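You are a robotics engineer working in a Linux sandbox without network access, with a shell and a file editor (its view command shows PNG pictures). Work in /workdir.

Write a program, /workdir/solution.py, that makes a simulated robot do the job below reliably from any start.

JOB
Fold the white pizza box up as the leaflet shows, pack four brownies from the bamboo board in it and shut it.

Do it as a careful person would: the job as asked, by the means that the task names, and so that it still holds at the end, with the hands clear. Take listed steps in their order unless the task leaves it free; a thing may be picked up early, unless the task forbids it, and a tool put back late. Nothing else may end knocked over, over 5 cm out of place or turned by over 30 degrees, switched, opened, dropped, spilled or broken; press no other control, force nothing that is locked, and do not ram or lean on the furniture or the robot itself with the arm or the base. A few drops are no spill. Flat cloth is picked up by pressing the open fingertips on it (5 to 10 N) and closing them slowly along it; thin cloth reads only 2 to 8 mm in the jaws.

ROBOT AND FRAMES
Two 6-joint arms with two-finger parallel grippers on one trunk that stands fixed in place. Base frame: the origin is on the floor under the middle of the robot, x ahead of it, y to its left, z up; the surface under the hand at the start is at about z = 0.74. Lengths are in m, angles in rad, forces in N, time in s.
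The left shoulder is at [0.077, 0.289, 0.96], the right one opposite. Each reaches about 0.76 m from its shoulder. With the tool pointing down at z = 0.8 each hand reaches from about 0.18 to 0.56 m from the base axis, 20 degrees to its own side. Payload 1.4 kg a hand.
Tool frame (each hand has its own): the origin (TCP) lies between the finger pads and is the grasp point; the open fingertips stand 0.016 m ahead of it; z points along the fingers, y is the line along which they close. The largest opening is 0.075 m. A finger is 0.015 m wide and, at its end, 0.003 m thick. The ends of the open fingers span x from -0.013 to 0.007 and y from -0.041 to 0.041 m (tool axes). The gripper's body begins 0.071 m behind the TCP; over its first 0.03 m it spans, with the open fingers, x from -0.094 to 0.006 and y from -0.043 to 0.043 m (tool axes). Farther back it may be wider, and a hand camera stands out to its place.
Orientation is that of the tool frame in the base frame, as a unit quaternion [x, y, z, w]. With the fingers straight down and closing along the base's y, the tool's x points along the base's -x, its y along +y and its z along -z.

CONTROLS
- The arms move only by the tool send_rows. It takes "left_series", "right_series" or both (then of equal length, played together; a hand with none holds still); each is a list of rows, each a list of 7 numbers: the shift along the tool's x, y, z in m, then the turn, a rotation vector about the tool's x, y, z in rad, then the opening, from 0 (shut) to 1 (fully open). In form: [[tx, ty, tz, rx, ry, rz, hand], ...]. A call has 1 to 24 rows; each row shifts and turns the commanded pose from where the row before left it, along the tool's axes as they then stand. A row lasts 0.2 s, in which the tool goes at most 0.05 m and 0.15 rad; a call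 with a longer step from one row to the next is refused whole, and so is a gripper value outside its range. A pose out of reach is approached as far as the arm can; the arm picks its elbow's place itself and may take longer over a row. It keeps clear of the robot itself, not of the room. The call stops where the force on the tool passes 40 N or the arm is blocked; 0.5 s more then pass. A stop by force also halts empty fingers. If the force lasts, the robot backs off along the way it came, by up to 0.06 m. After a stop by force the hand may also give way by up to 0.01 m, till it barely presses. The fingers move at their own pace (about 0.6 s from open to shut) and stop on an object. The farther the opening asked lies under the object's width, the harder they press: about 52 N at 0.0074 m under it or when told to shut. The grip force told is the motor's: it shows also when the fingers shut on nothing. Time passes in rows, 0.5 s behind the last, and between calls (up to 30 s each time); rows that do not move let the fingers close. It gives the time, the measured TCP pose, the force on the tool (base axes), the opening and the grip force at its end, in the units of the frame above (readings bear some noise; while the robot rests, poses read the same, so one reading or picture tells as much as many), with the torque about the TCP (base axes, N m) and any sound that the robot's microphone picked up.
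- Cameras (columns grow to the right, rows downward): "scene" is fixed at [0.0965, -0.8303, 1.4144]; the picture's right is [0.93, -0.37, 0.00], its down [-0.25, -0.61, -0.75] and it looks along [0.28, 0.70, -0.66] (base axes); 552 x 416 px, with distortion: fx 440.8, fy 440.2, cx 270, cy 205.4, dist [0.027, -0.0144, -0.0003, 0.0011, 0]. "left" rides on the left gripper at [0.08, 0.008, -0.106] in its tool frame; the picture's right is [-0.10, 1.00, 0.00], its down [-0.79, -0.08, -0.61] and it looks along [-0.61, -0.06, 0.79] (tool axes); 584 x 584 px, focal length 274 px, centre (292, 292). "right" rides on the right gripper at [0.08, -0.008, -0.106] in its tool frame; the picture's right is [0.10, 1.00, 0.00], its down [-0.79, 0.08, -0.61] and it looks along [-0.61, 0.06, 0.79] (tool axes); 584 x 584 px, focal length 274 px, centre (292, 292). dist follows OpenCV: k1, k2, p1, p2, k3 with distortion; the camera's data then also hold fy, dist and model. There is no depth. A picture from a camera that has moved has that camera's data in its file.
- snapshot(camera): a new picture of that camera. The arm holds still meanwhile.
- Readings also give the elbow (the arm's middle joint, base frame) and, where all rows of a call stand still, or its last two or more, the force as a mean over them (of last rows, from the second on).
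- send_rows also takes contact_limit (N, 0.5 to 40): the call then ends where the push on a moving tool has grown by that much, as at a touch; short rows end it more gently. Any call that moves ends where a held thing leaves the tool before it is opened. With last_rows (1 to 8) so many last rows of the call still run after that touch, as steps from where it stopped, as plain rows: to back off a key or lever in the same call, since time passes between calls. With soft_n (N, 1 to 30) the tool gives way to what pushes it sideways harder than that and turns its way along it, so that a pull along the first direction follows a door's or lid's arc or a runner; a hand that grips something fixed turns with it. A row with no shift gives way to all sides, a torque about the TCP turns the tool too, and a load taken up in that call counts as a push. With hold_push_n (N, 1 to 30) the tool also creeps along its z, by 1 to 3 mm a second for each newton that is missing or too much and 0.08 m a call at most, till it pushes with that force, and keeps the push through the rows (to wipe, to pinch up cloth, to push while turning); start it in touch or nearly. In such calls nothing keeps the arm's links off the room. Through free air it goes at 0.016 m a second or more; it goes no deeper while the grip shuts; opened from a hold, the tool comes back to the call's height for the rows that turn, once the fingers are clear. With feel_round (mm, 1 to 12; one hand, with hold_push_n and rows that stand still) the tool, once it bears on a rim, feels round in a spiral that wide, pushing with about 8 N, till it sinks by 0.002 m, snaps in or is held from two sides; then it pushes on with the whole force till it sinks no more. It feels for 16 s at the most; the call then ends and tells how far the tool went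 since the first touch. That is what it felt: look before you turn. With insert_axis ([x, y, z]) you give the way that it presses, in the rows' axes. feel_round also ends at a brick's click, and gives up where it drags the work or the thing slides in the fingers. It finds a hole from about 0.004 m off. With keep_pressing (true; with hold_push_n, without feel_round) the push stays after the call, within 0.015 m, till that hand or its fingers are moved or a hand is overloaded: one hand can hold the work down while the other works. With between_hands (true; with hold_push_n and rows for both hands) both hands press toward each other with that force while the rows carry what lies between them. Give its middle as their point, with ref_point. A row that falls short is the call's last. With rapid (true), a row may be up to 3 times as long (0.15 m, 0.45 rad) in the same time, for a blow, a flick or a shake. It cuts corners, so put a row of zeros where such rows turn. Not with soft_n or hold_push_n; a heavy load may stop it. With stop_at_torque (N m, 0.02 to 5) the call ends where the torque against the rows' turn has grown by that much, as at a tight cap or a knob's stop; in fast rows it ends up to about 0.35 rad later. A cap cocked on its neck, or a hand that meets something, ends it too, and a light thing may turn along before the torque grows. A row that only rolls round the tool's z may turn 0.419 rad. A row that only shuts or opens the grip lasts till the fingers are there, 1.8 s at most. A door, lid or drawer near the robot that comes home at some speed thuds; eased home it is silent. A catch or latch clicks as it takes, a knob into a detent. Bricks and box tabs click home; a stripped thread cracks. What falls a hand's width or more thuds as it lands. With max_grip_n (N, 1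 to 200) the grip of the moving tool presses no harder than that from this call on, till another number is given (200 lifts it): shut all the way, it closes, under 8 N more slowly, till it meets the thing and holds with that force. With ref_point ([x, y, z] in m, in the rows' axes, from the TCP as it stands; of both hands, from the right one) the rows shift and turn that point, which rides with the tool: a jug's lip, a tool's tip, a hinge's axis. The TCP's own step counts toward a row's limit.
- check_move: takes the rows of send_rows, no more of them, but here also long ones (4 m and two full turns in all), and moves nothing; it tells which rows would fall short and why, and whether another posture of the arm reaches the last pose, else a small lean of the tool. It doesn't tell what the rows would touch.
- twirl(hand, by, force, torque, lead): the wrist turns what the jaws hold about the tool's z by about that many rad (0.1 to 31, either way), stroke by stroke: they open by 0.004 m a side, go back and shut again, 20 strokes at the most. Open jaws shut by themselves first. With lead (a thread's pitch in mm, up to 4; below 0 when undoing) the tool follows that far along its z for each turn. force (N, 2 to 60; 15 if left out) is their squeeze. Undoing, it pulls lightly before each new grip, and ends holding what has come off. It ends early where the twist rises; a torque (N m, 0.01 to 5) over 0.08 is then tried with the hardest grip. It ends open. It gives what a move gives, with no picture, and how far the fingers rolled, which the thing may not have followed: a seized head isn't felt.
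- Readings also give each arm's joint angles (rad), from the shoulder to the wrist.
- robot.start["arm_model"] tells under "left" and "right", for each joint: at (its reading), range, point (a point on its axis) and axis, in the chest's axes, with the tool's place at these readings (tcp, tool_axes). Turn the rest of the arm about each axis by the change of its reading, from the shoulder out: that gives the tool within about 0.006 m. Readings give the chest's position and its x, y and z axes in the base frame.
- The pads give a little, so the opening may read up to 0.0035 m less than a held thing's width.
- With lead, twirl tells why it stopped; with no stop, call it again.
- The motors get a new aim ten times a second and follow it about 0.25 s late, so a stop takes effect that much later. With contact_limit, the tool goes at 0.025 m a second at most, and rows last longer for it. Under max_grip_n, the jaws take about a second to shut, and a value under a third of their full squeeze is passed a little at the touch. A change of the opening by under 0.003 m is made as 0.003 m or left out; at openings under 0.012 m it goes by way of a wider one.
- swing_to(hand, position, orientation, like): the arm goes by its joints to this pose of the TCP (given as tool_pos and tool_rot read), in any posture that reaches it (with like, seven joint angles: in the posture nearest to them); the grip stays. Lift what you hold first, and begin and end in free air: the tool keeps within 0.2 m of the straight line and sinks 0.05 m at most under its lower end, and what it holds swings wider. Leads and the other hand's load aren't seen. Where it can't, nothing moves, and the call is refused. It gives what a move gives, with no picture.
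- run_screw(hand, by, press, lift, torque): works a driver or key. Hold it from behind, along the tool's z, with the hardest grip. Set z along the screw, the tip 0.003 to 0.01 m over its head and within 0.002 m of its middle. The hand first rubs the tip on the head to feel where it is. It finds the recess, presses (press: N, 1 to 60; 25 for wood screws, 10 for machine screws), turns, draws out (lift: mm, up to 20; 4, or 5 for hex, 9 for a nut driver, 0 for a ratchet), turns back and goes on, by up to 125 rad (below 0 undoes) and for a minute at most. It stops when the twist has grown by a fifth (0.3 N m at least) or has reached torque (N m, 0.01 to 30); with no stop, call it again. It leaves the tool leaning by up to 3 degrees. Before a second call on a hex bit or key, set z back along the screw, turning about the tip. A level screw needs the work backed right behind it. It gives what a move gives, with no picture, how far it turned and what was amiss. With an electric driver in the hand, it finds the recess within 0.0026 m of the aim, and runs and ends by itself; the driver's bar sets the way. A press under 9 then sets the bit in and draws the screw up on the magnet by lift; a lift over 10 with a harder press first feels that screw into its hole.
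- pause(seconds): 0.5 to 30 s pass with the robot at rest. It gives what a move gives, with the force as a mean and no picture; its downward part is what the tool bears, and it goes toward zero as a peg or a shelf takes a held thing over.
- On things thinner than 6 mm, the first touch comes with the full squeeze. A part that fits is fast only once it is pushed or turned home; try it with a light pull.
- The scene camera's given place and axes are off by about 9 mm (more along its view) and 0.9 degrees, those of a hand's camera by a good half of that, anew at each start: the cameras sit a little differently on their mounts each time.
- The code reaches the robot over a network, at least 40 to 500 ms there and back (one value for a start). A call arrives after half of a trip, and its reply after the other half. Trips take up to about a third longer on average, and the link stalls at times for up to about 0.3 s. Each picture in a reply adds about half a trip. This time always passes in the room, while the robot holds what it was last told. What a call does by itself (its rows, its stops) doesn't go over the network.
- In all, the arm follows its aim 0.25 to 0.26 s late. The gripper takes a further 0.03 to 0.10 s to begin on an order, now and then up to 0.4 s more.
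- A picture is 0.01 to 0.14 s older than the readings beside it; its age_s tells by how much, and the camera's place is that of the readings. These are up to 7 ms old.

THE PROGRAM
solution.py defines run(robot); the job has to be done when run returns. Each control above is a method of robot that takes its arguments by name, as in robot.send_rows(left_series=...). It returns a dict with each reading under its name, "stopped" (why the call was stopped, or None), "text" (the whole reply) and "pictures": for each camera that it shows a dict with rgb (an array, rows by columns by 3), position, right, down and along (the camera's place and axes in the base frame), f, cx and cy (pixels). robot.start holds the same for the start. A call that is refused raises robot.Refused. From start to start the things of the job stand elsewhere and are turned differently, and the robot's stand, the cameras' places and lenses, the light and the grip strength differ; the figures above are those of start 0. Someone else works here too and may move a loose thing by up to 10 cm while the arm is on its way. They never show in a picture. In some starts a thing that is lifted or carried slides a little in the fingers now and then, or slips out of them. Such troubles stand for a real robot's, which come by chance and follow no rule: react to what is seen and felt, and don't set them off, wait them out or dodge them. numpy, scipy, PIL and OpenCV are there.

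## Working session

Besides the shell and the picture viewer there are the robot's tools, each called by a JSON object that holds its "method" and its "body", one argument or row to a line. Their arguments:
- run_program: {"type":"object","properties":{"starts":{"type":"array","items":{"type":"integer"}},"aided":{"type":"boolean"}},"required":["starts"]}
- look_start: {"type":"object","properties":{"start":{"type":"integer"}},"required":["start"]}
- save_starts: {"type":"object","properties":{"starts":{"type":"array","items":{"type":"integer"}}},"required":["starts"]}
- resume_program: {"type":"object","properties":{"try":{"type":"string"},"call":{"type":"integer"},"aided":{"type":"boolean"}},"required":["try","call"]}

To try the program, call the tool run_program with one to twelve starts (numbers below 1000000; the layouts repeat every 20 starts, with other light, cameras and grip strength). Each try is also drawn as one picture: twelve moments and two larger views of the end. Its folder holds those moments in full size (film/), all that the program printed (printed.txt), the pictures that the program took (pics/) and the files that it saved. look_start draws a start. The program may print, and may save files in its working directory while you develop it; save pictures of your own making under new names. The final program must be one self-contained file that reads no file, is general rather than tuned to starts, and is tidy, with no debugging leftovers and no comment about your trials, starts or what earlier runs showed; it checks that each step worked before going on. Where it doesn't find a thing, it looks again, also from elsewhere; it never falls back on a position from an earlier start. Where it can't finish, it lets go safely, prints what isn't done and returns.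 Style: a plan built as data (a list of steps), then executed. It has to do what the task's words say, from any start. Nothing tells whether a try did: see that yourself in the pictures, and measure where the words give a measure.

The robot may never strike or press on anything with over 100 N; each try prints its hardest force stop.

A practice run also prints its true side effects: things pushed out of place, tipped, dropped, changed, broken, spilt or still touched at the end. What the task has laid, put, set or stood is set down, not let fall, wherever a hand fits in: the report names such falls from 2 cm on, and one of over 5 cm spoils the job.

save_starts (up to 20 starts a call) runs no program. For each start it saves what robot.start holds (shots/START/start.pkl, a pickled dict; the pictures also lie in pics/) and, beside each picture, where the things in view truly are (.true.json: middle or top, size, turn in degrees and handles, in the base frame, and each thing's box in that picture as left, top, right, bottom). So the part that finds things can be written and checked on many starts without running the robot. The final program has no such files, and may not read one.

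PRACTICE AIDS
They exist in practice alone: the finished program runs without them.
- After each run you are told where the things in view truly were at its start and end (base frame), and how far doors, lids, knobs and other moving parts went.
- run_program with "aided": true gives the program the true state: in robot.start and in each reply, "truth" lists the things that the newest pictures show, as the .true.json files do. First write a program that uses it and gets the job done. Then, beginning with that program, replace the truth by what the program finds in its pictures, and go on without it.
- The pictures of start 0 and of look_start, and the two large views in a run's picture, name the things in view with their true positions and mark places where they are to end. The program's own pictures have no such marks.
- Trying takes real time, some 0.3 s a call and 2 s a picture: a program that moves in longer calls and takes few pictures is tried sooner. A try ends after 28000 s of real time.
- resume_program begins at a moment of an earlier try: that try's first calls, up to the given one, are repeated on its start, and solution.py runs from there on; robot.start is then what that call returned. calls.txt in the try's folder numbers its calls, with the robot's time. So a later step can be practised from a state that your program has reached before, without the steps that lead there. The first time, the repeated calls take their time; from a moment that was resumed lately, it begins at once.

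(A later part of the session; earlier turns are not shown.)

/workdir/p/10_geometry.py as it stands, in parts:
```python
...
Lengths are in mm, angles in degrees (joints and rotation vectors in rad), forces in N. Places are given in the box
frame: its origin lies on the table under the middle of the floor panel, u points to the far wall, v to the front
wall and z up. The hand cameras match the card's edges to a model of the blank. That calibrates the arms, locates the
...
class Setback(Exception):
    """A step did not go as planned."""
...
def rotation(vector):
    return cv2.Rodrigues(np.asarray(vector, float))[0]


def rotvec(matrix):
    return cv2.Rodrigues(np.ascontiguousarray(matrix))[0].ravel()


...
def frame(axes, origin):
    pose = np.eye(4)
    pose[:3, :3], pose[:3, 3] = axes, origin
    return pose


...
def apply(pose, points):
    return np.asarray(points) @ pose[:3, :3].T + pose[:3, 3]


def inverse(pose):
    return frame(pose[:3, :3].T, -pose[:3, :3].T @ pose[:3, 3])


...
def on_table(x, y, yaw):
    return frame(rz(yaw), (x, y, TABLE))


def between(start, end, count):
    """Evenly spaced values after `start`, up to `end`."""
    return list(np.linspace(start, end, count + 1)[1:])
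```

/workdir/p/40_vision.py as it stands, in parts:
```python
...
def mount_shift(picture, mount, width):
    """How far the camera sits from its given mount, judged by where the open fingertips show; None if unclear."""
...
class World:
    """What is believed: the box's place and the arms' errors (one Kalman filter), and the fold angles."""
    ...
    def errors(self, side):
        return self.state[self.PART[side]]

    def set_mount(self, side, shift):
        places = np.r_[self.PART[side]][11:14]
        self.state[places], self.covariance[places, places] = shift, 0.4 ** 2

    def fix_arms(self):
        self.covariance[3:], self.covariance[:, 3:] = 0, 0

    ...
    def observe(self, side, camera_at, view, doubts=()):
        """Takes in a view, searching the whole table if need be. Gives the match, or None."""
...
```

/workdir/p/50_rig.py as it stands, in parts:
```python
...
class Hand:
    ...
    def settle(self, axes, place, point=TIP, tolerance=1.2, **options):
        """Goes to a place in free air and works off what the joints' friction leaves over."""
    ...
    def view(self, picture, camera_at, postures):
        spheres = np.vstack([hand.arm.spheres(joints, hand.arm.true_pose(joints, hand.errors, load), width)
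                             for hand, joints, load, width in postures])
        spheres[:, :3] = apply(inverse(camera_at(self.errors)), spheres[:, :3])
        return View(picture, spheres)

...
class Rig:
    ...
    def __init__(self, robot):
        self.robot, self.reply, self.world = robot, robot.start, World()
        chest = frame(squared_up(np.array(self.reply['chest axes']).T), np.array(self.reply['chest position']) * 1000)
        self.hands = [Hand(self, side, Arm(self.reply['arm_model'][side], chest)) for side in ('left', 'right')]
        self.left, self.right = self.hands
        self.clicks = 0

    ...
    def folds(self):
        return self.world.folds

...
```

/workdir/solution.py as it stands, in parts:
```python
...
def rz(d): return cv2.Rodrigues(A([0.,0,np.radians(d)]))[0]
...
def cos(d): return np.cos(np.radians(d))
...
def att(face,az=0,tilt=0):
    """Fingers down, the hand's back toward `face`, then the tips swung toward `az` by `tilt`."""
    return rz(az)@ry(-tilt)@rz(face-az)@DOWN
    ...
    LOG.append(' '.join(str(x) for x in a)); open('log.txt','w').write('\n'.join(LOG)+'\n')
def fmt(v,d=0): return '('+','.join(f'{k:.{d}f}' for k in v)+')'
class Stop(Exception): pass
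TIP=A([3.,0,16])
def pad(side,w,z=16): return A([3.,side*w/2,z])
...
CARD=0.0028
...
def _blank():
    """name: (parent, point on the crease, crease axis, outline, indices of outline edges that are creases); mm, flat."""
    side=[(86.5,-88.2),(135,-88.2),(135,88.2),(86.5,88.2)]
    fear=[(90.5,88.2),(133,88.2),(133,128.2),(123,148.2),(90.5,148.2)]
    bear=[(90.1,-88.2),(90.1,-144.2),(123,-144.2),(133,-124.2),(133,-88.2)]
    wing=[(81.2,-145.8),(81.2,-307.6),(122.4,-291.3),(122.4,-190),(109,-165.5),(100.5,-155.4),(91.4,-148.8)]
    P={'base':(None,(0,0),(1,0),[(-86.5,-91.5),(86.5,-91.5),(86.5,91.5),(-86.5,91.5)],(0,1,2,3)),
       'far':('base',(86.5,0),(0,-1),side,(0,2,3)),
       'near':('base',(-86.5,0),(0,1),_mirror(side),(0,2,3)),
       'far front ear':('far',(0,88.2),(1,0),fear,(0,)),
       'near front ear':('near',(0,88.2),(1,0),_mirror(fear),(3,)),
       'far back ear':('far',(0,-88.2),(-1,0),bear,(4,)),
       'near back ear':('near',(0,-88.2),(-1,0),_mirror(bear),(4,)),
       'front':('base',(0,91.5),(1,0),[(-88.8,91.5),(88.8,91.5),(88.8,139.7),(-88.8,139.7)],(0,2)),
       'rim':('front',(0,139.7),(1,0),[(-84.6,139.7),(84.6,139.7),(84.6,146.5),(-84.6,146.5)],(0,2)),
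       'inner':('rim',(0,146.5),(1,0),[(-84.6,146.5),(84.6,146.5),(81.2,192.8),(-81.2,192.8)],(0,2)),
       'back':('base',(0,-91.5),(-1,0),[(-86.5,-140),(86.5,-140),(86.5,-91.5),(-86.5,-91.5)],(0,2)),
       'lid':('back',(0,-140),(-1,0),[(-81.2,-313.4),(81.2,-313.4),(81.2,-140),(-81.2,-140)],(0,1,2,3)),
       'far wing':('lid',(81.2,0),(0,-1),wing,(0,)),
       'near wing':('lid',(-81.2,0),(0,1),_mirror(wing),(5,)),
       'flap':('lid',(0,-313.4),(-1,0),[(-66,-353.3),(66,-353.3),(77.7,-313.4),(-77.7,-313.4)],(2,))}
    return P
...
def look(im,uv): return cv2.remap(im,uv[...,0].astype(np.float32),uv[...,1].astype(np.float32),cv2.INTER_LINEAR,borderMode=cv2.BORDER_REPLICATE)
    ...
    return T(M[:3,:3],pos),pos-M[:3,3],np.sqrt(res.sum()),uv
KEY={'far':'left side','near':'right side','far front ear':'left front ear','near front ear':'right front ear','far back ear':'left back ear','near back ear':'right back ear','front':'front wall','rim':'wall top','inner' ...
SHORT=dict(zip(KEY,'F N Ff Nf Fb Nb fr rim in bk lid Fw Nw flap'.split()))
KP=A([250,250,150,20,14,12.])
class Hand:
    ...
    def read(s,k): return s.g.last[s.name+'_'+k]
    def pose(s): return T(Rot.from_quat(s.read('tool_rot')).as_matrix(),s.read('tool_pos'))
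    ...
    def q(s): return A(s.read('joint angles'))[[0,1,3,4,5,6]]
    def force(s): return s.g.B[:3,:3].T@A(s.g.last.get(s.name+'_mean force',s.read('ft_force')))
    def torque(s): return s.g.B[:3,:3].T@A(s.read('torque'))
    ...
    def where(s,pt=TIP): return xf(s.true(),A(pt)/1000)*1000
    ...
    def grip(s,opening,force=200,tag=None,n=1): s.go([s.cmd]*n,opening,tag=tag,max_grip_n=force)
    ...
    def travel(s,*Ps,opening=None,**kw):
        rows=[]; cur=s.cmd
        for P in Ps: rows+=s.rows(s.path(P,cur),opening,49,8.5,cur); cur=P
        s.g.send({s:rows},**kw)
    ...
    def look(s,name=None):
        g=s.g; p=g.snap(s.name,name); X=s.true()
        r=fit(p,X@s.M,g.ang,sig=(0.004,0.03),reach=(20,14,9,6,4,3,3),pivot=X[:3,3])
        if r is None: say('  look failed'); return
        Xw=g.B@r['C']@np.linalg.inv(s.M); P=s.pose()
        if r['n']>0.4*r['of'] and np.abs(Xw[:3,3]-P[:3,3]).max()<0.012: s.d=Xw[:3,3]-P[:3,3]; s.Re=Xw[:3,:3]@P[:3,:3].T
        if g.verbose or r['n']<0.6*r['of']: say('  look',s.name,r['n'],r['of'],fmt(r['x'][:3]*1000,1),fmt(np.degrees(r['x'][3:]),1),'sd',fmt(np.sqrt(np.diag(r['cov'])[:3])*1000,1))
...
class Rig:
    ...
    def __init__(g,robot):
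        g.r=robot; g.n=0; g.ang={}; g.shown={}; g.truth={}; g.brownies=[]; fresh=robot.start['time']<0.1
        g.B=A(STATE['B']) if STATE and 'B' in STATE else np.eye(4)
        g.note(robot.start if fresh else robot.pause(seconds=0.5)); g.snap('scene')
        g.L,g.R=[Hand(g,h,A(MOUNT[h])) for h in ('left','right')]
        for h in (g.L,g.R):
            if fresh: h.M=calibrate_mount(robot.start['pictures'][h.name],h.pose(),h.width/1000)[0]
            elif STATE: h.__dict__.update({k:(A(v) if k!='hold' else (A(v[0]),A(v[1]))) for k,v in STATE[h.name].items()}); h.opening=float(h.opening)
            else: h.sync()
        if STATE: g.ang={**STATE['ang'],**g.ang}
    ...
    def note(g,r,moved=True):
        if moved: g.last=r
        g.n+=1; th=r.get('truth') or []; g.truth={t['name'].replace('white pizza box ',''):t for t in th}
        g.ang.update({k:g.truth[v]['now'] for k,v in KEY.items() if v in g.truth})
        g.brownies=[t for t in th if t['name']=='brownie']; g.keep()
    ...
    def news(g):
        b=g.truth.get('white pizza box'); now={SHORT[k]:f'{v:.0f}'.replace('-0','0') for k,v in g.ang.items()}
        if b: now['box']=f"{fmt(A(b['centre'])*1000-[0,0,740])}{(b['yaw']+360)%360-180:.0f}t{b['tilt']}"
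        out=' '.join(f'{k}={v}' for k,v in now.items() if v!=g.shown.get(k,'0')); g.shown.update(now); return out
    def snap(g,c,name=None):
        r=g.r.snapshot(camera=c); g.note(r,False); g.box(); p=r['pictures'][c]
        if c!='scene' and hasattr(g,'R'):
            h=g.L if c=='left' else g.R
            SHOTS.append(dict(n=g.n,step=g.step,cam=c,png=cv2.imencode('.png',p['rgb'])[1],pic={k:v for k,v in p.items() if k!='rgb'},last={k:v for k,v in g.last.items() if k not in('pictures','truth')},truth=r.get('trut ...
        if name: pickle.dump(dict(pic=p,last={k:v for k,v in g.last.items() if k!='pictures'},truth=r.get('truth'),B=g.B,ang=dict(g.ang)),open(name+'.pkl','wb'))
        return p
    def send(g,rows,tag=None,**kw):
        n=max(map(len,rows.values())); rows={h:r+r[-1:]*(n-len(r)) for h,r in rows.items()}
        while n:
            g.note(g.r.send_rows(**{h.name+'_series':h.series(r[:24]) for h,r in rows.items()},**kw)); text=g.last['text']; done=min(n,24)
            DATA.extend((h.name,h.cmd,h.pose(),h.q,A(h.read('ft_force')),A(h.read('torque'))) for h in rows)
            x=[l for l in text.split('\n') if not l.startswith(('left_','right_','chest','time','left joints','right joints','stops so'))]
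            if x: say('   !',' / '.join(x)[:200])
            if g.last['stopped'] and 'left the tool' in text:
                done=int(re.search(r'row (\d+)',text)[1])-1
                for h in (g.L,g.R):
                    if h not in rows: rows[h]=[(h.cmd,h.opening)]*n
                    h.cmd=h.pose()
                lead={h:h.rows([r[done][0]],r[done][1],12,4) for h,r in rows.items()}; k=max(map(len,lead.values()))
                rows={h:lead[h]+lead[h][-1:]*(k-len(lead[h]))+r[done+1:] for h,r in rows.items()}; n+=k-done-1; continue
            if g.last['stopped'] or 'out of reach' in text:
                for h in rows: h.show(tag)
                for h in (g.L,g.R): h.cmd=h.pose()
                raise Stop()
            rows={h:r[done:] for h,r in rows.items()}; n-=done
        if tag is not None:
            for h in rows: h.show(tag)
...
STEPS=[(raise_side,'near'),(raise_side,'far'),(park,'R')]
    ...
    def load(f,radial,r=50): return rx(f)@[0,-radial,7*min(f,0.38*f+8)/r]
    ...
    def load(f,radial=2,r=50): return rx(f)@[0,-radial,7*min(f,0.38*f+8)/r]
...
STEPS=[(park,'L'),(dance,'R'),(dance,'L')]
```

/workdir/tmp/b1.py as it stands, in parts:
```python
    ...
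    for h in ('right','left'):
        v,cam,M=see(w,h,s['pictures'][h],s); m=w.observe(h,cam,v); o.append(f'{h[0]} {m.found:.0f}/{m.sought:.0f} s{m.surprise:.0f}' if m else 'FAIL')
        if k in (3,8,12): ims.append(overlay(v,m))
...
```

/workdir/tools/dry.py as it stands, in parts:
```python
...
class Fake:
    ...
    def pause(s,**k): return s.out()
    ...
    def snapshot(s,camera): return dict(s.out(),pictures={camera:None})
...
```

```bash
cd /workdir; cat > p/60_basics.py <<'E'
# ---------------------------------------------------------------- getting ready, holding and shifting the blank

PARKED = {'left': frame(att(-10), (300, 170, 950)), 'right': frame(att(10), (300, -360, 970))}
# Attitudes and base-frame places from which each hand views the flat blank to learn its arm's errors.
SURVEY = {
    'right': [((-90, 30, 50), (360, -200, 850)), ((-105, 90, 30), (390, -300, 835)), ((-75, -90, 30), (450, -210, 850)),
              ((90, 30, 50), (380, -260, 850)), ((75, 45, 50), (480, -390, 850)), ((105, -135, 30), (320, -150, 835)),
              ((30, 150, 0), (420, -340, 825))],
    'left': [((-105, 15, 50), (420, -50, 850)), ((-105, -90, 50), (400, -60, 850)), ((-90, -120, 40), (350, -170, 840)),
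             ((0, -15, 20), (370, -100, 840)), ((30, -15, 50), (380, -140, 850)), ((75, -105, 50), (440, -70, 850)),
             ((45, -135, 40), (380, -70, 835))],
}


def park(rig, *sides):
    for side in sides:
        getattr(rig, side).travel(PARKED[side])


def survey(rig):
    """Finds the blank and calibrates both arms on it."""
    shots = {hand: [hand.snap()] for hand in rig.hands}
    park(rig, 'left')
    for hand in (rig.right, rig.left):
        for angles, place in SURVEY[hand.side]:
            hand.travel(frame(att(*angles), place), opening=OPEN)
            shots[hand].append(hand.snap())
        park(rig, hand.side)
        shifts = [mount_shift(picture, mount, hand.width) for picture, mount, _, _ in shots[hand]]
        shifts = [shift for shift in shifts if shift is not None]
        if len(shifts) >= 3:
            rig.world.set_mount(hand.side, np.median(shifts, 0))
    for hand in (rig.right, rig.left):
        seen = [rig.world.observe(hand.side, camera_at, hand.view(picture, camera_at, postures))
                for picture, _, camera_at, postures in shots[hand]]
        if sum(match is not None for match in seen) < 5:
            raise Setback('the flat blank was not seen well enough')
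    rig.world.fix_arms()


class Bearing:
    """Keeps a point of the hand, which sticks where it touches, bearing with a set force while the hand turns."""

    def __init__(self, hand):
        self.hand, self.extra, self.twist = hand, np.zeros(3), np.zeros(3)

    def go(self, stances, push, steer=True, **options):
        """Each stance is (attitude, place, tool point); errors of force and attitude correct the next move."""
        hand = self.hand
        hand.go(*[hand.aim(rotation(self.twist) @ axes, place, point, push + self.extra)
                  for axes, place, point in stances], **{'stride': 5, 'turn': 3, **options})
        self.extra = np.clip(self.extra + (0.5, 0.5, 0.7) * (push + hand.force), (-6, -6, -18), (6, 6, 18))
        if steer:
            self.twist = np.clip(self.twist + 0.6 * rotvec(stances[-1][0] @ hand.pose[:3, :3].T), -0.06, 0.06)

    def land(self, stance, force, **options):
        """Comes down from just above the card and builds up the force."""
        axes, place, point = stance
        self.hand.settle(axes, place + 3 * UP, point, **options)
        self.go([stance], -0.45 * force * UP, stride=3)
        for _ in range(3):
            self.go([stance], -force * UP)
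            if abs(self.hand.force[2] - force) < 3.5:
                return
        if self.hand.force[2] < 0.6 * force:
            raise Setback('the fingers did not come to bear on the card')


def ease_off(hand, distance, point=TIP, **options):
    """Takes the load off a point of the hand, then draws the hand back along its fingers."""
    axes, place = hand.pose[:3, :3], hand.where(point)
    hand.go(hand.aim(axes, place, point), hand.aim(axes, place + 5 * UP, point), stride=5)
    hand.go(hand.aim(axes, place + 5 * UP - distance * axes[:, 2], point), **options)


def must_look(hand, *doubts, **options):
    if not hand.look(*doubts, **options):
        raise Setback('the box was not where it was looked for')


def hover(hand, axes, place, *doubts, point=TIP, opening=None):
    """Goes to a place over the box and looks; follows the box if that has moved."""
    for _ in range(3):
        hand.travel(hand.aim(axes, place, point), opening=opening, max_grip_n=200)
        must_look(hand, *doubts)
        if np.linalg.norm((hand.where(point) - place)[:2]) < 25:
            return


def centre(rig, x, y, slack=7):
    """Slides the box, by two fingertips on its floor, until it stands square at this place of the table."""
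    hand, axes, spot, force = rig.right, att(0), vec(0, -15, CARD), 16
    for attempt in range(4):
        if np.abs(rig.world.state[:3] - (x, y, 0)).max() < slack and abs(rig.world.state[2]) < 2.5 and not attempt:
            return
        hover(hand, axes, spot + 75 * UP, opening=OPEN)
        move = inverse(rig.world.box) @ on_table(x, y, 0)
        yaw = np.degrees(rotvec(move[:3, :3])[2])
        if np.abs(move[:2, 3]).max() < slack and abs(yaw) < 2.5:
            return
        bearing = Bearing(hand)
        bearing.land((axes, spot, TIP), force)
        start, goal = hand.where(), apply(move, hand.where())
        drag = 0.4 * force * (goal - start) / max(np.linalg.norm(goal - start), 10)
        push, lead, spin = bearing.extra * UP - force * UP + drag, np.zeros(3), 0
        legs = int(max(np.linalg.norm(goal - start) / 25, abs(yaw) / 8)) + 1
        for share in between(0, 1, legs) + [1, 1]:
            place, turned = start + share * (goal - start), rz(share * yaw) @ axes
            hand.go(hand.aim(rz(spin) @ rotation(bearing.twist) @ turned, (place + lead) * (1, 1, 0) + CARD * UP, TIP,
                             push), stride=6, turn=2)
            miss, lag = (place - hand.where()) * (1, 1, 0), np.degrees(rotvec(turned @ hand.pose[:3, :3].T)[2])
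            if share == 1 and np.linalg.norm(miss) < 2.5 and abs(lag) < 1:
                break
            lead, spin = np.clip(lead + 0.8 * miss, -15, 15), np.clip(spin + 0.8 * lag, -5, 5)
            push[2] += 0.6 * (hand.force[2] - force)
        held = rig.world.box @ hand.pose @ inverse(frame(axes, start - axes @ TIP))
        ease_off(hand, 60)
        rig.world.state[:3] = *held[:2, 3], np.degrees(rotvec(held[:3, :3])[2])
    raise Setback('the box could not be slid to its place')


E
cat > p/70_flaps.py <<'E'
# ---------------------------------------------------------------- raising flaps that lie flat on the table

class Flap:
    """A flap as the right hand works it: one fingertip bears on the card inside the crease, the other takes the edge."""

    def __init__(self, hinges, outward, crease, length, sideways, face):
        self.hinges, self.outward, self.crease = hinges, outward, crease
        self.length, self.sideways, self.face = length, sideways, face

    def angle(self, rig):
        return sum(rig.folds[name] for name in self.hinges)

    def doubt(self, low, high):
        return [dict.fromkeys(self.hinges, angle / len(self.hinges)) for angle in np.arange(low, high + 1, 3)]

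    def stance(self, tilt, width, inset, height=0):
        axes = att(self.face, self.outward, tilt)
        side = -np.sign(axes[:, 1] @ rz(self.outward)[:, 0])
        return axes, rz(self.outward) @ (self.crease - inset, self.sideways, CARD + height), pad(side, width + 3)


FLAPS = {
    'far wall': Flap(['far wall'], 0, 86.5, 48.5, -10, 90),
    'near wall': Flap(['near wall'], 180, 86.5, 48.5, 10, 90),
    'inner wall': Flap(['rim', 'inner'], 90, 143, 49.8, 15, 0),
    'far wing': Flap(['far wing'], 0, 81.2, 41.2, -235, -90),
    'near wing': Flap(['near wing'], 180, 81.2, 41.2, 235, -90),
    'flap': Flap(['flap'], -90, 313.4, 39.9, 0, 0),
}
BEARING_FORCE, EDGE_GRIP = 22, 10


def roll_edge_up(hand, flap, bearing, tilt, inset):
    """Rolls the hand about the bearing fingertip, which lifts the gripped edge, until the roll ends or it slips."""
    for goal in (4, 9, 14, 20, 26, 31, 36):
        width = hand.width
        bearing.go([flap.stance(goal, width, inset)], -BEARING_FORCE * UP, max_grip_n=EDGE_GRIP)
        tilt = goal
        if hand.width < width - 5:
            break
    width = hand.width
    hand.go(hand.aim(*flap.stance(tilt, width, inset, 1)), hand.aim(*flap.stance(tilt, width + 10, inset, 7)),
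            opening=[width, width + 10], stride=12, max_grip_n=200)


def close_upright(hand, flap, bearing, inset):
    """Shuts the jaws on a half raised flap and bends it past upright; tells whether the flap gave."""
    for width in (32, 22, 12):
        bearing.go([flap.stance(0, width, inset)], -18 * UP, opening=width, max_grip_n=14, stride=4)
        if hand.width > width + 7:
            hand.grip(0, EDGE_GRIP)
            return False
    hand.go(hand.aim(*flap.stance(4, 8, inset - 2), -8 * UP), hand.aim(*flap.stance(8, 3, 4)), opening=0, max_grip_n=25)
    hand.go(hand.aim(*flap.stance(19, 3, 5, 4)))
    hand.go(hand.aim(*flap.stance(0, 3, 4, 5)))
    hand.go(hand.aim(*flap.stance(0, 55, 7, 6)), opening=55, max_grip_n=200)
    return True


def raise_flap(rig, name):
    """Works a flap up stroke by stroke; it springs part of the way back after each."""
    hand, flap, bent = rig.right, FLAPS[name], False
    for _ in range(10):
        axes, place, point = flap.stance(0, 65, 12, 62)
        hover(hand, axes, place, flap.doubt(0, 66), point=point, opening=65)
        angle = flap.angle(rig)
        if bent and angle > 45:
            return
        flat, inset = angle < 4, 13 if angle < 25 else 8
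        tilt, width = -3.2 if flat else -1, min(OPEN, inset + flap.length * cos(angle) + (4 if flat else 7))
        hand.go(hand.aim(*flap.stance(tilt, width, inset, 14)), opening=width)
        must_look(hand, moved=2)
        bearing = Bearing(hand)
        bearing.land(flap.stance(tilt, width, inset), BEARING_FORCE)
        hand.grip(0, EDGE_GRIP)
        bent = angle > 33 and close_upright(hand, flap, bearing, inset)
        if not bent:
            roll_edge_up(hand, flap, bearing, tilt, inset)
        hand.go(hand.aim(*flap.stance(0, 65, inset, 50)), opening=65)
    raise Setback(f'the {name} did not come up')


E
cat > tools/hook.py <<'E'
import pickle as _pk, sys as _sys, base64 as _b64, traceback as _tb
_KEY={'far wall':'left side','near wall':'right side','far front ear':'left front ear','near front ear':'right front ear','far back ear':'left back ear','near back ear':'right back ear','front':'front wall','rim':'wall top','inner':'inner wall','back':'back wall','lid':'lid','far wing':'left lid wing','near wing':'right lid wing','flap':'lid flap'}
_SH=dict(zip(_KEY,'F N Ff Nf Fb Nb fr rim in bk lid Fw Nw flap'.split()))
class _D: log=[]; n=0; ang=dict.fromkeys(_KEY,0.); shown={}; truth=[]; box=None; shots=[]; states={}; data=[]; step=''; t=0; gauge=None
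def say(*a): _D.log.append(' '.join(map(str,a))); open('log.txt','w').write('\n'.join(_D.log)+'\n')
def fmt(v,d=0): return '('+','.join(f'{k:.{d}f}' for k in v).replace('-0,','0,')+')'
def _news():
    now={_SH[k]:f'{v:.0f}'.replace('-0','0') for k,v in _D.ang.items()}
    if _D.box: b=_D.box; now['box']=f"{fmt(np.array(b['centre'][:2])*1000)}{(b['yaw']+360)%360-180:.0f}"+(f"t{b['tilt']}" if b['tilt'] else '')
    out=' '.join(f'{k}={v}' for k,v in now.items() if v!=_D.shown.get(k,'0')); _D.shown.update(now); return out
def _caller():
    f=_sys._getframe(2); own=('go','grip','shift','travel','settle','send','land','look','must_look','hover','_send','_look','_obs','<listcomp>','ease_off','servo')
    first=None
    while f and f.f_code.co_name in own:
        if f.f_code.co_name in('travel','settle','land','grip','ease_off','servo'): first=f.f_code.co_name
        f=f.f_back
    return (first+':' if first else '')+f.f_code.co_name[:9]
class _Robot:
    def __init__(s,r): s.r=r; s.start=r.start; s.Refused=r.Refused; s.note(r.start)
    def note(s,r):
        _D.truth=r.get('truth') or []; th={t['name'].replace('white pizza box ',''):t for t in _D.truth}; _D.t=r.get('time',0)
        _D.ang.update({k:th[v]['now'] for k,v in _KEY.items() if v in th}); _D.box=th.get('white pizza box',_D.box); _D.live={k for k,v in _KEY.items() if v in th}; return r
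    def __getattr__(s,k):
        def f(**kw):
            r=s.note(getattr(s.r,k)(**kw)); _D.n+=1
            x=[l for l in r['text'].split('\n') if not l.startswith(('left_','right_','chest','time','left joints','right joints','stops so'))]
            if x and k=='send_rows': say('   !',' / '.join(x)[:200])
            return r
        return f
_aim0=Hand.aim
def _aim(s,axes,place,point=TIP,push=(0,0,0)): s._pt=point; s._pl=np.array(place,float); s._ax=axes; return _aim0(s,axes,place,point,push)
Hand.aim=_aim
_send0=Rig.send
def _send(g,rows,**kw):
    c=_caller()
    try: _send0(g,rows,**kw)
    finally:
        for h in rows:
            p=h.where(getattr(h,'_pt',TIP)); _D.data.append((_D.step,c,h.side,h.commanded,h.read_pose,h.joints,h.read('ft_force'),h.read('torque')))
            if not c.startswith('travel') or np.linalg.norm(h.force)>4.5:
                e=f"e{fmt(p-h._pl)} r{fmt(np.degrees(rotvec(h.pose[:3,:3]@h._ax.T)))}" if hasattr(h,'_pl') else ''
                say(f"{_D.n} {c} {h.side[0].upper()}{fmt(p)} {e} F{fmt(h.force)} w{h.width:.0f} g{h.read('grip_force'):.0f} |",_news())
Rig.send=_send
_snap0=Hand.snap
def _snap(s):
    r=_snap0(s); _D.cur=dict(n=_D.n,step=_D.step,cam=s.side,png=cv2.imencode('.png',r[0]['rgb'])[1],pic={k:v for k,v in r[0].items() if k!='rgb'},last={k:v for k,v in s.rig.reply.items() if k not in('pictures','truth')},truth=_D.truth,ang=dict(_D.ang),live=_D.live,box=_D.box)
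    _D.shots.append(_D.cur); return r
Hand.snap=_snap
_obs0=World.observe
def _obs(w,side,camera_at,view,doubts=()):
    before=w.state[:3].copy(); f0=dict(w.folds)
    if not _D.step.startswith('survey'): _D.cur.update(state=w.state.copy(),cov=w.covariance[:3,:3].copy(),folds=f0,doubts=doubts)
    m=_obs0(w,side,camera_at,view,doubts); bad=''
    if not _D.step.startswith('survey'):
        _D.cur.update(after=w.state[:3].copy(),est=dict(w.folds))
        if _D.truth: bad=' '.join(f'{_SH[k]}~{w.folds[k]:.0f}/{_D.ang[k]:.0f}' for k in _KEY if abs(w.folds[k]-_D.ang[k])>3 and k in _D.live)
        else: bad=' '.join(f'{_SH[k]}~{w.folds[k]:.0f}' for k in _KEY if abs(w.folds[k]-f0[k])>2.5)
        say(f'{_D.n} look {side[0].upper()}',f'{m.found:.0f}/{m.sought:.0f} s{m.surprise:.0f}' if m else 'FAILED','d'+fmt(w.state[:3]-before),'sd'+fmt(np.sqrt(np.diag(w.covariance)[:3]),1),bad,'|',_news())
        if TRUE_FOLDS: w.folds.update({k:max(v,0) for k,v in _D.ang.items()})
    elif not m or m.found<0.85*m.sought or m.surprise>15: say('survey',side,f'{m.found:.0f}/{m.sought:.0f} s{m.surprise:.0f}' if m else 'FAILED')
    return m
World.observe=_obs
def _keep(g): return _b64.b64encode(_pk.dumps(dict(model=g._model,state=g.world.state.tolist(),cov=g.world.covariance.tolist(),folds={k:float(v) for k,v in g.world.folds.items()},hands=[(h.commanded.tolist(),float(h.opening)) for h in g.hands],ang=_D.ang,memo=getattr(g,'memo',None)))).decode()
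def peek(rig,*cams):
    for c in cams or ('scene',): rig.robot.snapshot(camera=c)
    say('   ',_news())
    if TRUE_FOLDS: rig.world.folds.update({k:max(v,0) for k,v in _D.ang.items()})
def _begin(robot):
    r=_Robot(robot); S=_pk.loads(_b64.b64decode(STATE)) if STATE else None
    if S: r.start={**r.pause(seconds=0.5),'arm_model':S['model']}
    g=Rig(r); g._model=r.start['arm_model']
    if S:
        g.world.state=np.array(S['state']); g.world.covariance=np.array(S['cov']); g.world.folds=S['folds']; _D.ang={**S['ang'],**{k:_D.ang[k] for k in _D.live}}
        for h,(c,o) in zip(g.hands,S['hands']): h.commanded=np.array(c); h.opening=o
        if S['memo'] is not None: g.memo=S['memo']
    return g
def _mark(g,name):
    _D.step=name; _D.states[_D.n]=_keep(g); say('==',name,f'@{_D.n} t{_D.t:.0f}')
def _end(g):
    _mark(g,'end'); peek(g); _D.states['n']=_D.n
    for k in ('states','shots','data'): _pk.dump(getattr(_D,k),open(k+'.pkl','wb'))
def run(robot):
    g=_begin(robot)
    try:
        for step in STEPS: _mark(g,' '.join(map(str,(step[0].__name__,*step[1:])))); step[0](g,*step[1:])
    except Setback as e: say('SETBACK',e)
    except Exception: say(_tb.format_exc()[-700:])
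    _end(g)
STATE=None; TRUE_FOLDS=True
E
cat > b <<'E'
#!/bin/bash
# ./b "STEPS expr" [run n]
cd /workdir; cat p/*.py tools/hook.py tools/extra.py > solution.py
[ -n "$2" ] && python3 - $2 $3 <<'Q'
import sys,pickle,glob
d=glob.glob(f'runs/{sys.argv[1]}*')[0]; S=pickle.load(open(d+'/states.pkl','rb')); n=int(sys.argv[2])
last=int(open(d+'/calls.txt').read().strip().split('\n')[-1].split()[0])
open('solution.py','a').write(f'STATE={S[n]!r}\n'); print('resume',d[5:],last-S['n']+n)
Q
[ -n "$1" ] && echo "STEPS=[$1]" >> solution.py; python3 -m py_compile solution.py
E
touch tools/extra.py; ./b "(survey,),(centre,385,-200),(raise_flap,'near wall'),(raise_flap,'far wall')"; wc -l solution.py
```

```text
1093 solution.py
```

{"method": "run_program", "body": {
  "starts": [1,3,8],
  "aided": true
}}

```text
start 1: the program ran to its end; ended at 109 s after 73 calls; force stops 0; side effects: none; picture: runs/056_start1/film.png
truly, at the start (base frame, m): white pizza box middle [0.383, -0.185, 0.741], turned -172.0 degrees; brownie middle [0.425, 0.077, 0.762], turned -86.0 degrees; white pizza box inside top [0.384, -0.187, 0.743], turned -172.0 degrees; brownie middle [0.338, 0.162, 0.762], turned -84.0 degrees; brownie middle [0.423, 0.163, 0.762], turned -93.0 degrees; brownie middle [0.339, 0.077, 0.762], turned -91.0 degrees; white pizza box front wall middle [0.367, -0.07, 0.741], turned to -0.0 degrees (shut 90.0, open 0.0); white pizza box right front ear middle [0.257, -0.085, 0.741], turned to -0.0 degrees (shut 90.0, open 0.0); white pizza box wall top middle [0.363, -0.043, 0.741], turned to -0.0 degrees (shut 90.0, open 0.0); white pizza box right side middle [0.274, -0.201, 0.741], turned to 0.0 degrees (shut 90.0, open 0.0); white pizza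 box inner wall middle [0.359, -0.017, 0.741], turned to 0.0 degrees (shut 90.0, open 0.0); bamboo board middle [0.381, 0.12, 0.746], turned -88.0 degrees; white pizza box left front ear middle [0.476, -0.053, 0.741], turned to -0.0 degrees (shut 90.0, open 0.0); white pizza box left side middle [0.493, -0.169, 0.741], turned to 0.0 degrees (shut 90.0, open 0.0); white pizza box back wall middle [0.4, -0.3, 0.741], turned to -0.0 degrees (shut 90.0, open 0.0); white pizza box right back ear middle [0.291, -0.315, 0.741], turned to 0.0 degrees (shut 90.0, open 0.0)
truly, at the end (base frame, m): white pizza box middle [0.389, -0.198, 0.742], turned -174.0 degrees; brownie middle [0.425, 0.077, 0.762], turned -86.0 degrees; white pizza box inside top [0.39, -0.2, 0.743], turned -174.0 degrees; brownie middle [0.338, 0.162, 0.762], turned -84.0 degrees; brownie middle [0.423, 0.163, 0.762], turned -93.0 degrees; brownie middle [0.339, 0.077, 0.762], turned -91.0 degrees; white pizza box back wall middle [0.401, -0.313, 0.742], turned to -0.0 degrees (shut 90.0, open 0.0); white pizza box right side middle [0.279, -0.21, 0.742], turned to 0.0 degrees (shut 90.0, open 0.0); white pizza box left side middle [0.499, -0.187, 0.742], turned to 0.0 degrees (shut 90.0, open 0.0); white pizza box front wall middle [0.377, -0.083, 0.742], turned to 0.0 degrees (shut 90.0, open 0.0); white pizza box right back ear middle [0.292, -0.324, 0.742], turned to 0.0 degrees (shut 90.0, open 0.0); white pizza box left back ear middle [0.511, -0.301, 0.742], turned to 0.0 degrees (shut 90.0, open 0.0); white pizza box wall top middle [0.374, -0.056, 0.742], turned to -0.0 degrees (shut 90.0, open 0.0); white pizza box right front ear middle [0.267, -0.093, 0.742], turned to 0.0 degrees (shut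 90.0, open 0.0); white pizza box left front ear middle [0.487, -0.07, 0.742], turned to 0.0 degrees (shut 90.0, open 0.0); white pizza box inner wall middle [0.372, -0.029, 0.742], turned to -0.0 degrees (shut 90.0, open 0.0)
truly, parts that move: white pizza box front wall turns from 90 (shut) to 0 (open) degrees: -0 at the start, -0 to -0 on the way, 0 at the end; white pizza box right front ear turns from 90 (shut) to 0 (open) degrees: -0 at the start, -0 to -0 on the way, 0 at the end; white pizza box wall top turns from 90 (shut) to 0 (open) degrees: -0 at the start, -0 to -0 on the way, -0 at the end; white pizza box right side turns from 90 (shut) to 0 (open) degrees: 0 at the start, 0 to 0 on the way, 0 at the end; white pizza box inner wall turns from 90 (shut) to 0 (open) degrees: 0 at the start, 0 to 0 on the way, -0 at the end; white pizza box left front ear turns from 90 (shut) to 0 (open) degrees: -0 at the start, -0 to -0 on the way, 0 at the end; white pizza box left side turns from 90 (shut) to 0 (open) degrees: 0 at the start, 0 to 0 on the way, 0 at the end; white pizza box back wall turns from 90 (shut) to 0 (open) degrees: -0 at the start, -0 to -0 on the way, -0 at the end

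start 3: the program ran to its end; ended at 109 s after 78 calls; force stops 0; side effects: none; picture: runs/056_start3/film.png
truly, at the start (base frame, m): white pizza box middle [0.383, -0.2, 0.741], turned -172.0 degrees; brownie middle [0.343, 0.173, 0.762], turned -86.0 degrees; white pizza box inside top [0.383, -0.202, 0.743], turned -172.0 degrees; brownie middle [0.428, 0.172, 0.762], turned -95.0 degrees; brownie middle [0.427, 0.086, 0.762], turned -88.0 degrees; brownie middle [0.341, 0.088, 0.762], turned -93.0 degrees; bamboo board middle [0.385, 0.13, 0.746], turned -90.0 degrees; white pizza box right side middle [0.273, -0.215, 0.741], turned to 0.0 degrees (shut 90.0, open 0.0); white pizza box right front ear middle [0.258, -0.099, 0.741], turned to -0.0 degrees (shut 90.0, open 0.0); white pizza box front wall middle [0.367, -0.086, 0.741], turned to -0.0 degrees (shut 90.0, open 0.0); white pizza box wall top middle [0.364, -0.058, 0.741], turned to -0.0 degrees (shut 90.0, open 0.0); white pizza box inner wall middle [0.36, -0.032, 0.741], turned to 0.0 degrees (shut 90.0, open 0.0); white pizza box right back ear middle [0.289, -0.329, 0.741], turned to 0.0 degrees (shut 90.0, open 0.0); white pizza box back wall middle [0.399, -0.315, 0.741], turned to -0.0 degrees (shut 90.0, open 0.0); white pizza box left side middle [0.493, -0.185, 0.741], turned to 0.0 degrees (shut 90.0, open 0.0); white pizza box left front ear middle [0.477, -0.069, 0.741], turned to -0.0 degrees (shut 90.0, open 0.0)
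truly, at the end (base frame, m): white pizza box middle [0.383, -0.206, 0.742], turned -173.0 degrees; brownie middle [0.343, 0.173, 0.762], turned -86.0 degrees; white pizza box inside top [0.383, -0.207, 0.743], turned -173.0 degrees; brownie middle [0.428, 0.172, 0.762], turned -95.0 degrees; brownie middle [0.427, 0.086, 0.762], turned -88.0 degrees; brownie middle [0.341, 0.088, 0.762], turned -93.0 degrees; white pizza box back wall middle [0.396, -0.321, 0.742], turned to 0.0 degrees (shut 90.0, open 0.0); white pizza box left side middle [0.493, -0.193, 0.742], turned to 0.0 degrees (shut 90.0, open 0.0); white pizza box right side middle [0.273, -0.219, 0.742], turned to 0.0 degrees (shut 90.0, open 0.0); white pizza box front wall middle [0.369, -0.091, 0.742], turned to 0.0 degrees (shut 90.0, open 0.0); white pizza box left back ear middle [0.506, -0.307, 0.742], turned to 0.0 degrees (shut 90.0, open 0.0); white pizza box right back ear middle [0.286, -0.333, 0.742], turned to 0.0 degrees (shut 90.0, open 0.0); white pizza box wall top middle [0.366, -0.063, 0.742], turned to -0.0 degrees (shut 90.0, open 0.0); white pizza box left front ear middle [0.479, -0.076, 0.742], turned to 0.0 degrees (shut 90.0, open 0.0); white pizza box right front ear middle [0.259, -0.102, 0.742], turned to 0.0 degrees (shut 90.0, open 0.0); white pizza box inner wall middle [0.363, -0.037, 0.742], turned to -0.0 degrees (shut 90.0, open 0.0)
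truly, parts that move: white pizza box right side turns from 90 (shut) to 0 (open) degrees: 0 at the start, 0 to 0 on the way, 0 at the end; white pizza box right front ear turns from 90 (shut) to 0 (open) degrees: -0 at the start, -0 to -0 on the way, 0 at the end; white pizza box front wall turns from 90 (shut) to 0 (open) degrees: -0 at the start, -0 to -0 on the way, 0 at the end; white pizza box wall top turns from 90 (shut) to 0 (open) degrees: -0 at the start, -0 to -0 on the way, -0 at the end; white pizza box inner wall turns from 90 (shut) to 0 (open) degrees: 0 at the start, 0 to 0 on the way, -0 at the end; white pizza box right back ear turns from 90 (shut) to 0 (open) degrees: 0 at the start, 0 to 0 on the way, 0 at the end; white pizza box back wall turns from 90 (shut) to 0 (open) degrees: -0 at the start, -0 to -0 on the way, 0 at the end; white pizza box left side turns from 90 (shut) to 0 (open) degrees: 0 at the start, 0 to 0 on the way, 0 at the end

start 8: the program ran to its end; ended at 338 s after 197 calls; force stops 0; side effects: none; picture: runs/056_start8/film.png
truly, at the start (base frame, m): white pizza box middle [0.376, -0.173, 0.741], turned -176.0 degrees; brownie middle [0.345, 0.077, 0.762], turned -82.0 degrees; white pizza box inside top [0.376, -0.175, 0.743], turned -176.0 degrees; brownie middle [0.415, 0.176, 0.762], turned -84.0 degrees; brownie middle [0.331, 0.161, 0.762], turned -75.0 degrees; brownie middle [0.43, 0.091, 0.762], turned -77.0 degrees; white pizza box front wall middle [0.368, -0.058, 0.741], turned to -0.0 degrees (shut 90.0, open 0.0); white pizza box right front ear middle [0.258, -0.064, 0.741], turned to -0.0 degrees (shut 90.0, open 0.0); white pizza box wall top middle [0.366, -0.031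, 0.741], turned to -0.0 degrees (shut 90.0, open 0.0); white pizza box right side middle [0.266, -0.181, 0.741], turned to 0.0 degrees (shut 90.0, open 0.0); white pizza box inner wall middle [0.364, -0.004, 0.741], turned to 0.0 degrees (shut 90.0, open 0.0); bamboo board middle [0.381, 0.126, 0.746], turned -79.0 degrees; white pizza box left front ear middle [0.478, -0.048, 0.741], turned to -0.0 degrees (shut 90.0, open 0.0); white pizza box left side middle [0.487, -0.166, 0.741], turned to 0.0 degrees (shut 90.0, open 0.0); white pizza box back wall middle [0.384, -0.289, 0.741], turned to -0.0 degrees (shut 90.0, open 0.0); white pizza box right back ear middle [0.274, -0.296, 0.741], turned to 0.0 degrees (shut 90.0, open 0.0)
truly, at the end (base frame, m): white pizza box middle [0.428, -0.194, 0.742], turned 171.0 degrees; brownie middle [0.345, 0.077, 0.762], turned -82.0 degrees; white pizza box inside top [0.428, -0.195, 0.743], turned 171.0 degrees; brownie middle [0.415, 0.176, 0.762], turned -84.0 degrees; brownie middle [0.331, 0.161, 0.762], turned -75.0 degrees; brownie middle [0.43, 0.091, 0.762], turned -77.0 degrees; white pizza box right side middle [0.319, -0.176, 0.745], turned to 7.2 degrees (shut 90.0, open 0.0); white pizza box right back ear middle [0.301, -0.29, 0.745], turned to 0.0 degrees (shut 90.0, open 0.0); white pizza box right front ear middle [0.338, -0.06, 0.744], turned to -0.0 degrees (shut 90.0, open 0.0); white pizza box back wall middle [0.41, -0.308, 0.742], turned to 0.0 degrees (shut 90.0, open 0.0); white pizza box front wall middle [0.446, -0.079, 0.742], turned to 0.0 degrees (shut 90.0, open 0.0); white pizza box wall top middle [0.451, -0.052, 0.742], turned to -0.0 degrees (shut 90.0, open 0.0); bamboo board middle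 [0.381, 0.126, 0.746], turned -79.0 degrees; white pizza box inner wall middle [0.455, -0.026, 0.742], turned to -0.0 degrees (shut 90.0, open 0.0); white pizza box right lid wing middle [0.292, -0.404, 0.742], turned to 0.0 degrees (shut 90.0, open 0.0); white pizza box left side middle [0.537, -0.211, 0.742], turned to 0.0 degrees (shut 90.0, open 0.0)
truly, parts that move: white pizza box front wall turns from 90 (shut) to 0 (open) degrees: -0 at the start, -0 to 0.1 on the way, 0 at the end; white pizza box right front ear turns from 90 (shut) to 0 (open) degrees: -0 at the start, -0 to -0 on the way, -0 at the end; white pizza box wall top turns from 90 (shut) to 0 (open) degrees: -0 at the start, -0 to -0 on the way, -0 at the end; white pizza box right side turns from 90 (shut) to 0 (open) degrees: 0 at the start, 0 to 25.6 on the way, 7.2 at the end; white pizza box inner wall turns from 90 (shut) to 0 (open) degrees: 0 at the start, 0 to 0 on the way, -0 at the end; white pizza box left front ear turns from 90 (shut) to 0 (open) degrees: -0 at the start, -0 to -0 on the way, 0 at the end; white pizza box left side turns from 90 (shut) to 0 (open) degrees: 0 at the start, 0 to 0 on the way, 0 at the end; white pizza box back wall turns from 90 (shut) to 0 (open) degrees: -0 at the start, -0 to 0.1 on the way, 0 at the end
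```

```bash
cd /workdir; head -24 runs/056_start1/log.txt | cut -c1-130; echo; grep -n -A42 'raise_flap near' runs/056_start8/log.txt | cut -d- -f2- | cut -c1-130
```

```text
== survey @0 t0
== centre 385 -200 @33 t52
35 look R 322/322 s0 d(1,0,-0) sd(0.9,0.9,0.2)  | box=(383,-185)8
36 land:centre R(-1,-14,6) e(-1,1,-0) r(0,0,0) F(-1,0,1) w75 g0 | 
37 land:centre R(-1,-15,3) e(-1,0,0) r(0,0,0) F(-1,0,6) w75 g0 | 
38 land:centre R(3,-14,3) e(3,1,-0) r(0,-1,0) F(3,1,16) w75 g0 | 
39 centre R(6,-26,3) e(-1,1,0) r(1,0,2) F(0,5,17) w75 g0 | box=(388,-196)6
40 centre R(4,-28,3) e(-3,0,0) r(1,1,2) F(-2,6,15) w75 g0 | box=(390,-198)6
41 ease_off:centre R(2,-28,7) e(-2,0,-1) r(0,0,0) F(0,1,-1) w75 g0 | 
42 ease_off:centre R(3,-29,67) e(-3,0,-1) r(0,0,0) F(0,1,-1) w75 g0 | 
44 look R 329/329 s7 d(1,1,5) sd(0.9,0.9,0.2)  | 
45 land:centre R(-1,-16,6) e(-1,-1,0) r(0,0,-0) F(-3,0,1) w75 g0 | 
46 land:centre R(0,-15,3) e(0,0,-0) r(0,0,-0) F(-1,-1,7) w75 g0 | 
47 land:centre R(3,-16,3) e(3,-1,-0) r(0,-1,-0) F(2,0,17) w75 g0 | 
48 centre R(2,-17,3) e(-1,0,-0) r(0,0,2) F(0,2,13) w75 g0 | 
49 centre R(1,-17,3) e(-3,-1,-0) r(0,0,3) F(-1,1,16) w75 g0 | 
50 centre R(1,-17,3) e(-5,-1,0) r(0,1,3) F(-1,0,17) w75 g0 | 
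51 ease_off:centre R(-1,-17,7) e(-2,0,-1) r(0,0,-0) F(1,0,-1) w75 g0 | 
52 ease_off:centre R(-1,-17,67) e(-3,0,-1) r(0,0,-0) F(-2,0,-1) w75 g0 | 
54 look R 326/326 s8 d(1,0,5) sd(0.9,0.9,0.2)  | 
55 land:centre R(-1,-16,7) e(-1,-1,1) r(0,0,-1) F(-2,1,1) w75 g0 | 
56 land:centre R(1,-15,3) e(1,0,0) r(0,0,-0) F(1,-1,6) w75 g0 | 
57 land:centre R(0,-15,3) e(0,0,0) r(0,0,-0) F(1,-1,17) w75 g0 | 
58 centre R(-2,-16,3) e(-2,-1,-0) r(0,0,2) F(1,0,15) w75 g0 | 

16:== raise_flap near wall @45 t0
47 look R 224/224 s0 d(0,1,0) sd(0.9,1.2,0.2)  | 
48 raise_fla R(-73,-11,18) e(0,-1,1) r(0,0,-0) F(-1,0,1) w65 g0 | 
49 look R 188/194 s0 d(0,0,-0) sd(0.8,1.0,0.2)  | 
50 land:raise_fla R(-74,-11,7) e(0,-1,1) r(0,0,0) F(0,0,0) w65 g0 | 
51 land:raise_fla R(-78,-9,2) e(-5,1,-1) r(0,1,0) F(-3,0,16) w65 g0 | 
52 land:raise_fla R(-78,-8,3) e(-4,2,-0) r(0,1,0) F(1,0,21) w65 g1 | 
53 grip:raise_fla R(-77,-10,2) e(-3,0,-0) r(0,1,-0) F(0,-1,22) w51 g11 | box=(382,-195)2
54 roll_edge R(-84,-9,2) e(-10,1,-1) r(1,2,-0) F(-2,2,20) w51 g10 | N=9
55 roll_edge R(-84,-9,2) e(-11,1,-1) r(0,2,-0) F(-1,-1,16) w50 g9 | N=13
56 roll_edge R(-80,-6,0) e(-6,4,-3) r(2,1,-0) F(1,-1,15) w30 g0 | N=1 box=(379,-194)3
57 roll_edge R(-74,-10,10) e(0,0,0) r(0,0,-0) F(1,0,-1) w40 g0 | box=(378,-193)3
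58 raise_fla R(-75,-12,54) e(-1,-2,1) r(0,0,-0) F(-1,-1,1) w65 g0 | 
60 look R 236/237 s1 d(-7,1,0) sd(0.9,1.2,0.2)  | 
61 raise_fla R(-74,-11,17) e(-1,-1,0) r(0,0,0) F(-1,-1,2) w65 g0 | 
62 look R 172/190 s1 d(0,1,0) sd(0.8,1.0,0.2)  | 
63 land:raise_fla R(-73,-12,6) e(0,-2,0) r(0,0,0) F(0,-1,1) w65 g0 | 
64 land:raise_fla R(-73,-9,5) e(0,-1,-0) r(0,0,0) F(0,-1,1) w65 g0 | 
65 land:raise_fla R(-76,-8,2) e(-3,2,-0) r(1,1,-0) F(-1,1,12) w65 g0 | 
66 land:raise_fla R(-77,-9,2) e(-3,1,-1) r(1,1,-0) F(-1,-1,27) w65 g0 | 
67 land:raise_fla R(-77,-8,2) e(-3,2,-1) r(1,1,-0) F(1,2,18) w65 g0 | 
68 land:raise_fla R(-76,-7,2) e(-3,3,-0) r(1,1,-0) F(0,1,24) w65 g0 | 
69 grip:raise_fla R(-75,-7,3) e(-1,3,-0) r(1,0,0) F(2,0,23) w53 g12 | box=(375,-193)3
70 roll_edge R(-82,-8,2) e(-9,2,-1) r(1,2,-0) F(-3,0,20) w52 g10 | N=10
71 roll_edge R(-80,-7,2) e(-6,3,-1) r(1,2,-0) F(1,2,23) w52 g9 | N=15
72 roll_edge R(-83,-8,2) e(-9,2,-1) r(1,2,-0) F(0,-1,16) w52 g8 | N=21
73 roll_edge R(-74,3,-3) e(-1,13,-6) r(4,1,0) F(3,0,12) w20 g0 | N=6 box=(375,-191)2
74 roll_edge R(-73,-10,10) e(0,0,0) r(0,0,-0) F(1,0,-1) w30 g0 | box=(385,-192)1
75 raise_fla R(-73,-12,51) e(1,-2,-2) r(0,0,0) F(1,1,-0) w65 g0 | 
77 look R 221/222 s2 d(7,1,-2) sd(1.0,1.2,0.2)  | 
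78 raise_fla R(-74,-13,16) e(-1,-3,-0) r(0,0,0) F(0,0,1) w68 g0 | 
79 look R 165/182 s0 d(0,0,-0) sd(0.8,1.0,0.2)  | 
80 land:raise_fla R(-74,-12,6) e(0,-2,0) r(0,0,0) F(0,0,1) w68 g0 | 
81 land:raise_fla R(-74,-10,5) e(-1,-2,-1) r(0,0,0) F(-1,-1,1) w68 g0 | 
82 land:raise_fla R(-75,-7,3) e(-2,3,-0) r(1,1,-0) F(0,0,7) w68 g0 | 
83 land:raise_fla R(-75,-9,2) e(-2,1,-1) r(1,1,-0) F(-1,0,27) w68 g0 | 
84 land:raise_fla R(-74,-7,2) e(-1,3,-1) r(1,0,-0) F(0,2,23) w68 g0 | 
85 grip:raise_fla R(-71,-8,2) e(2,2,-0) r(1,0,0) F(1,0,21) w55 g8 | N=7 box=(384,-191)1
86 roll_edge R(-77,-9,2) e(-4,1,-1) r(0,1,-0) F(-2,0,23) w55 g7 | N=12
87 roll_edge R(-78,-8,2) e(-4,2,-1) r(0,1,-0) F(0,0,20) w54 g6 | N=16
88 roll_edge R(-79,-8,2) e(-5,2,-1) r(1,1,-0) F(0,0,20) w52 g6 | N=20
89 roll_edge R(-75,-4,-1) e(-1,6,-4) r(2,1,0) F(3,1,14) w34 g0 | N=7 box=(385,-191)1
90 roll_edge R(-76,-10,10) e(-2,0,-0) r(0,0,-0) F(1,1,-0) w44 g0 | box=(386,-191)1
```

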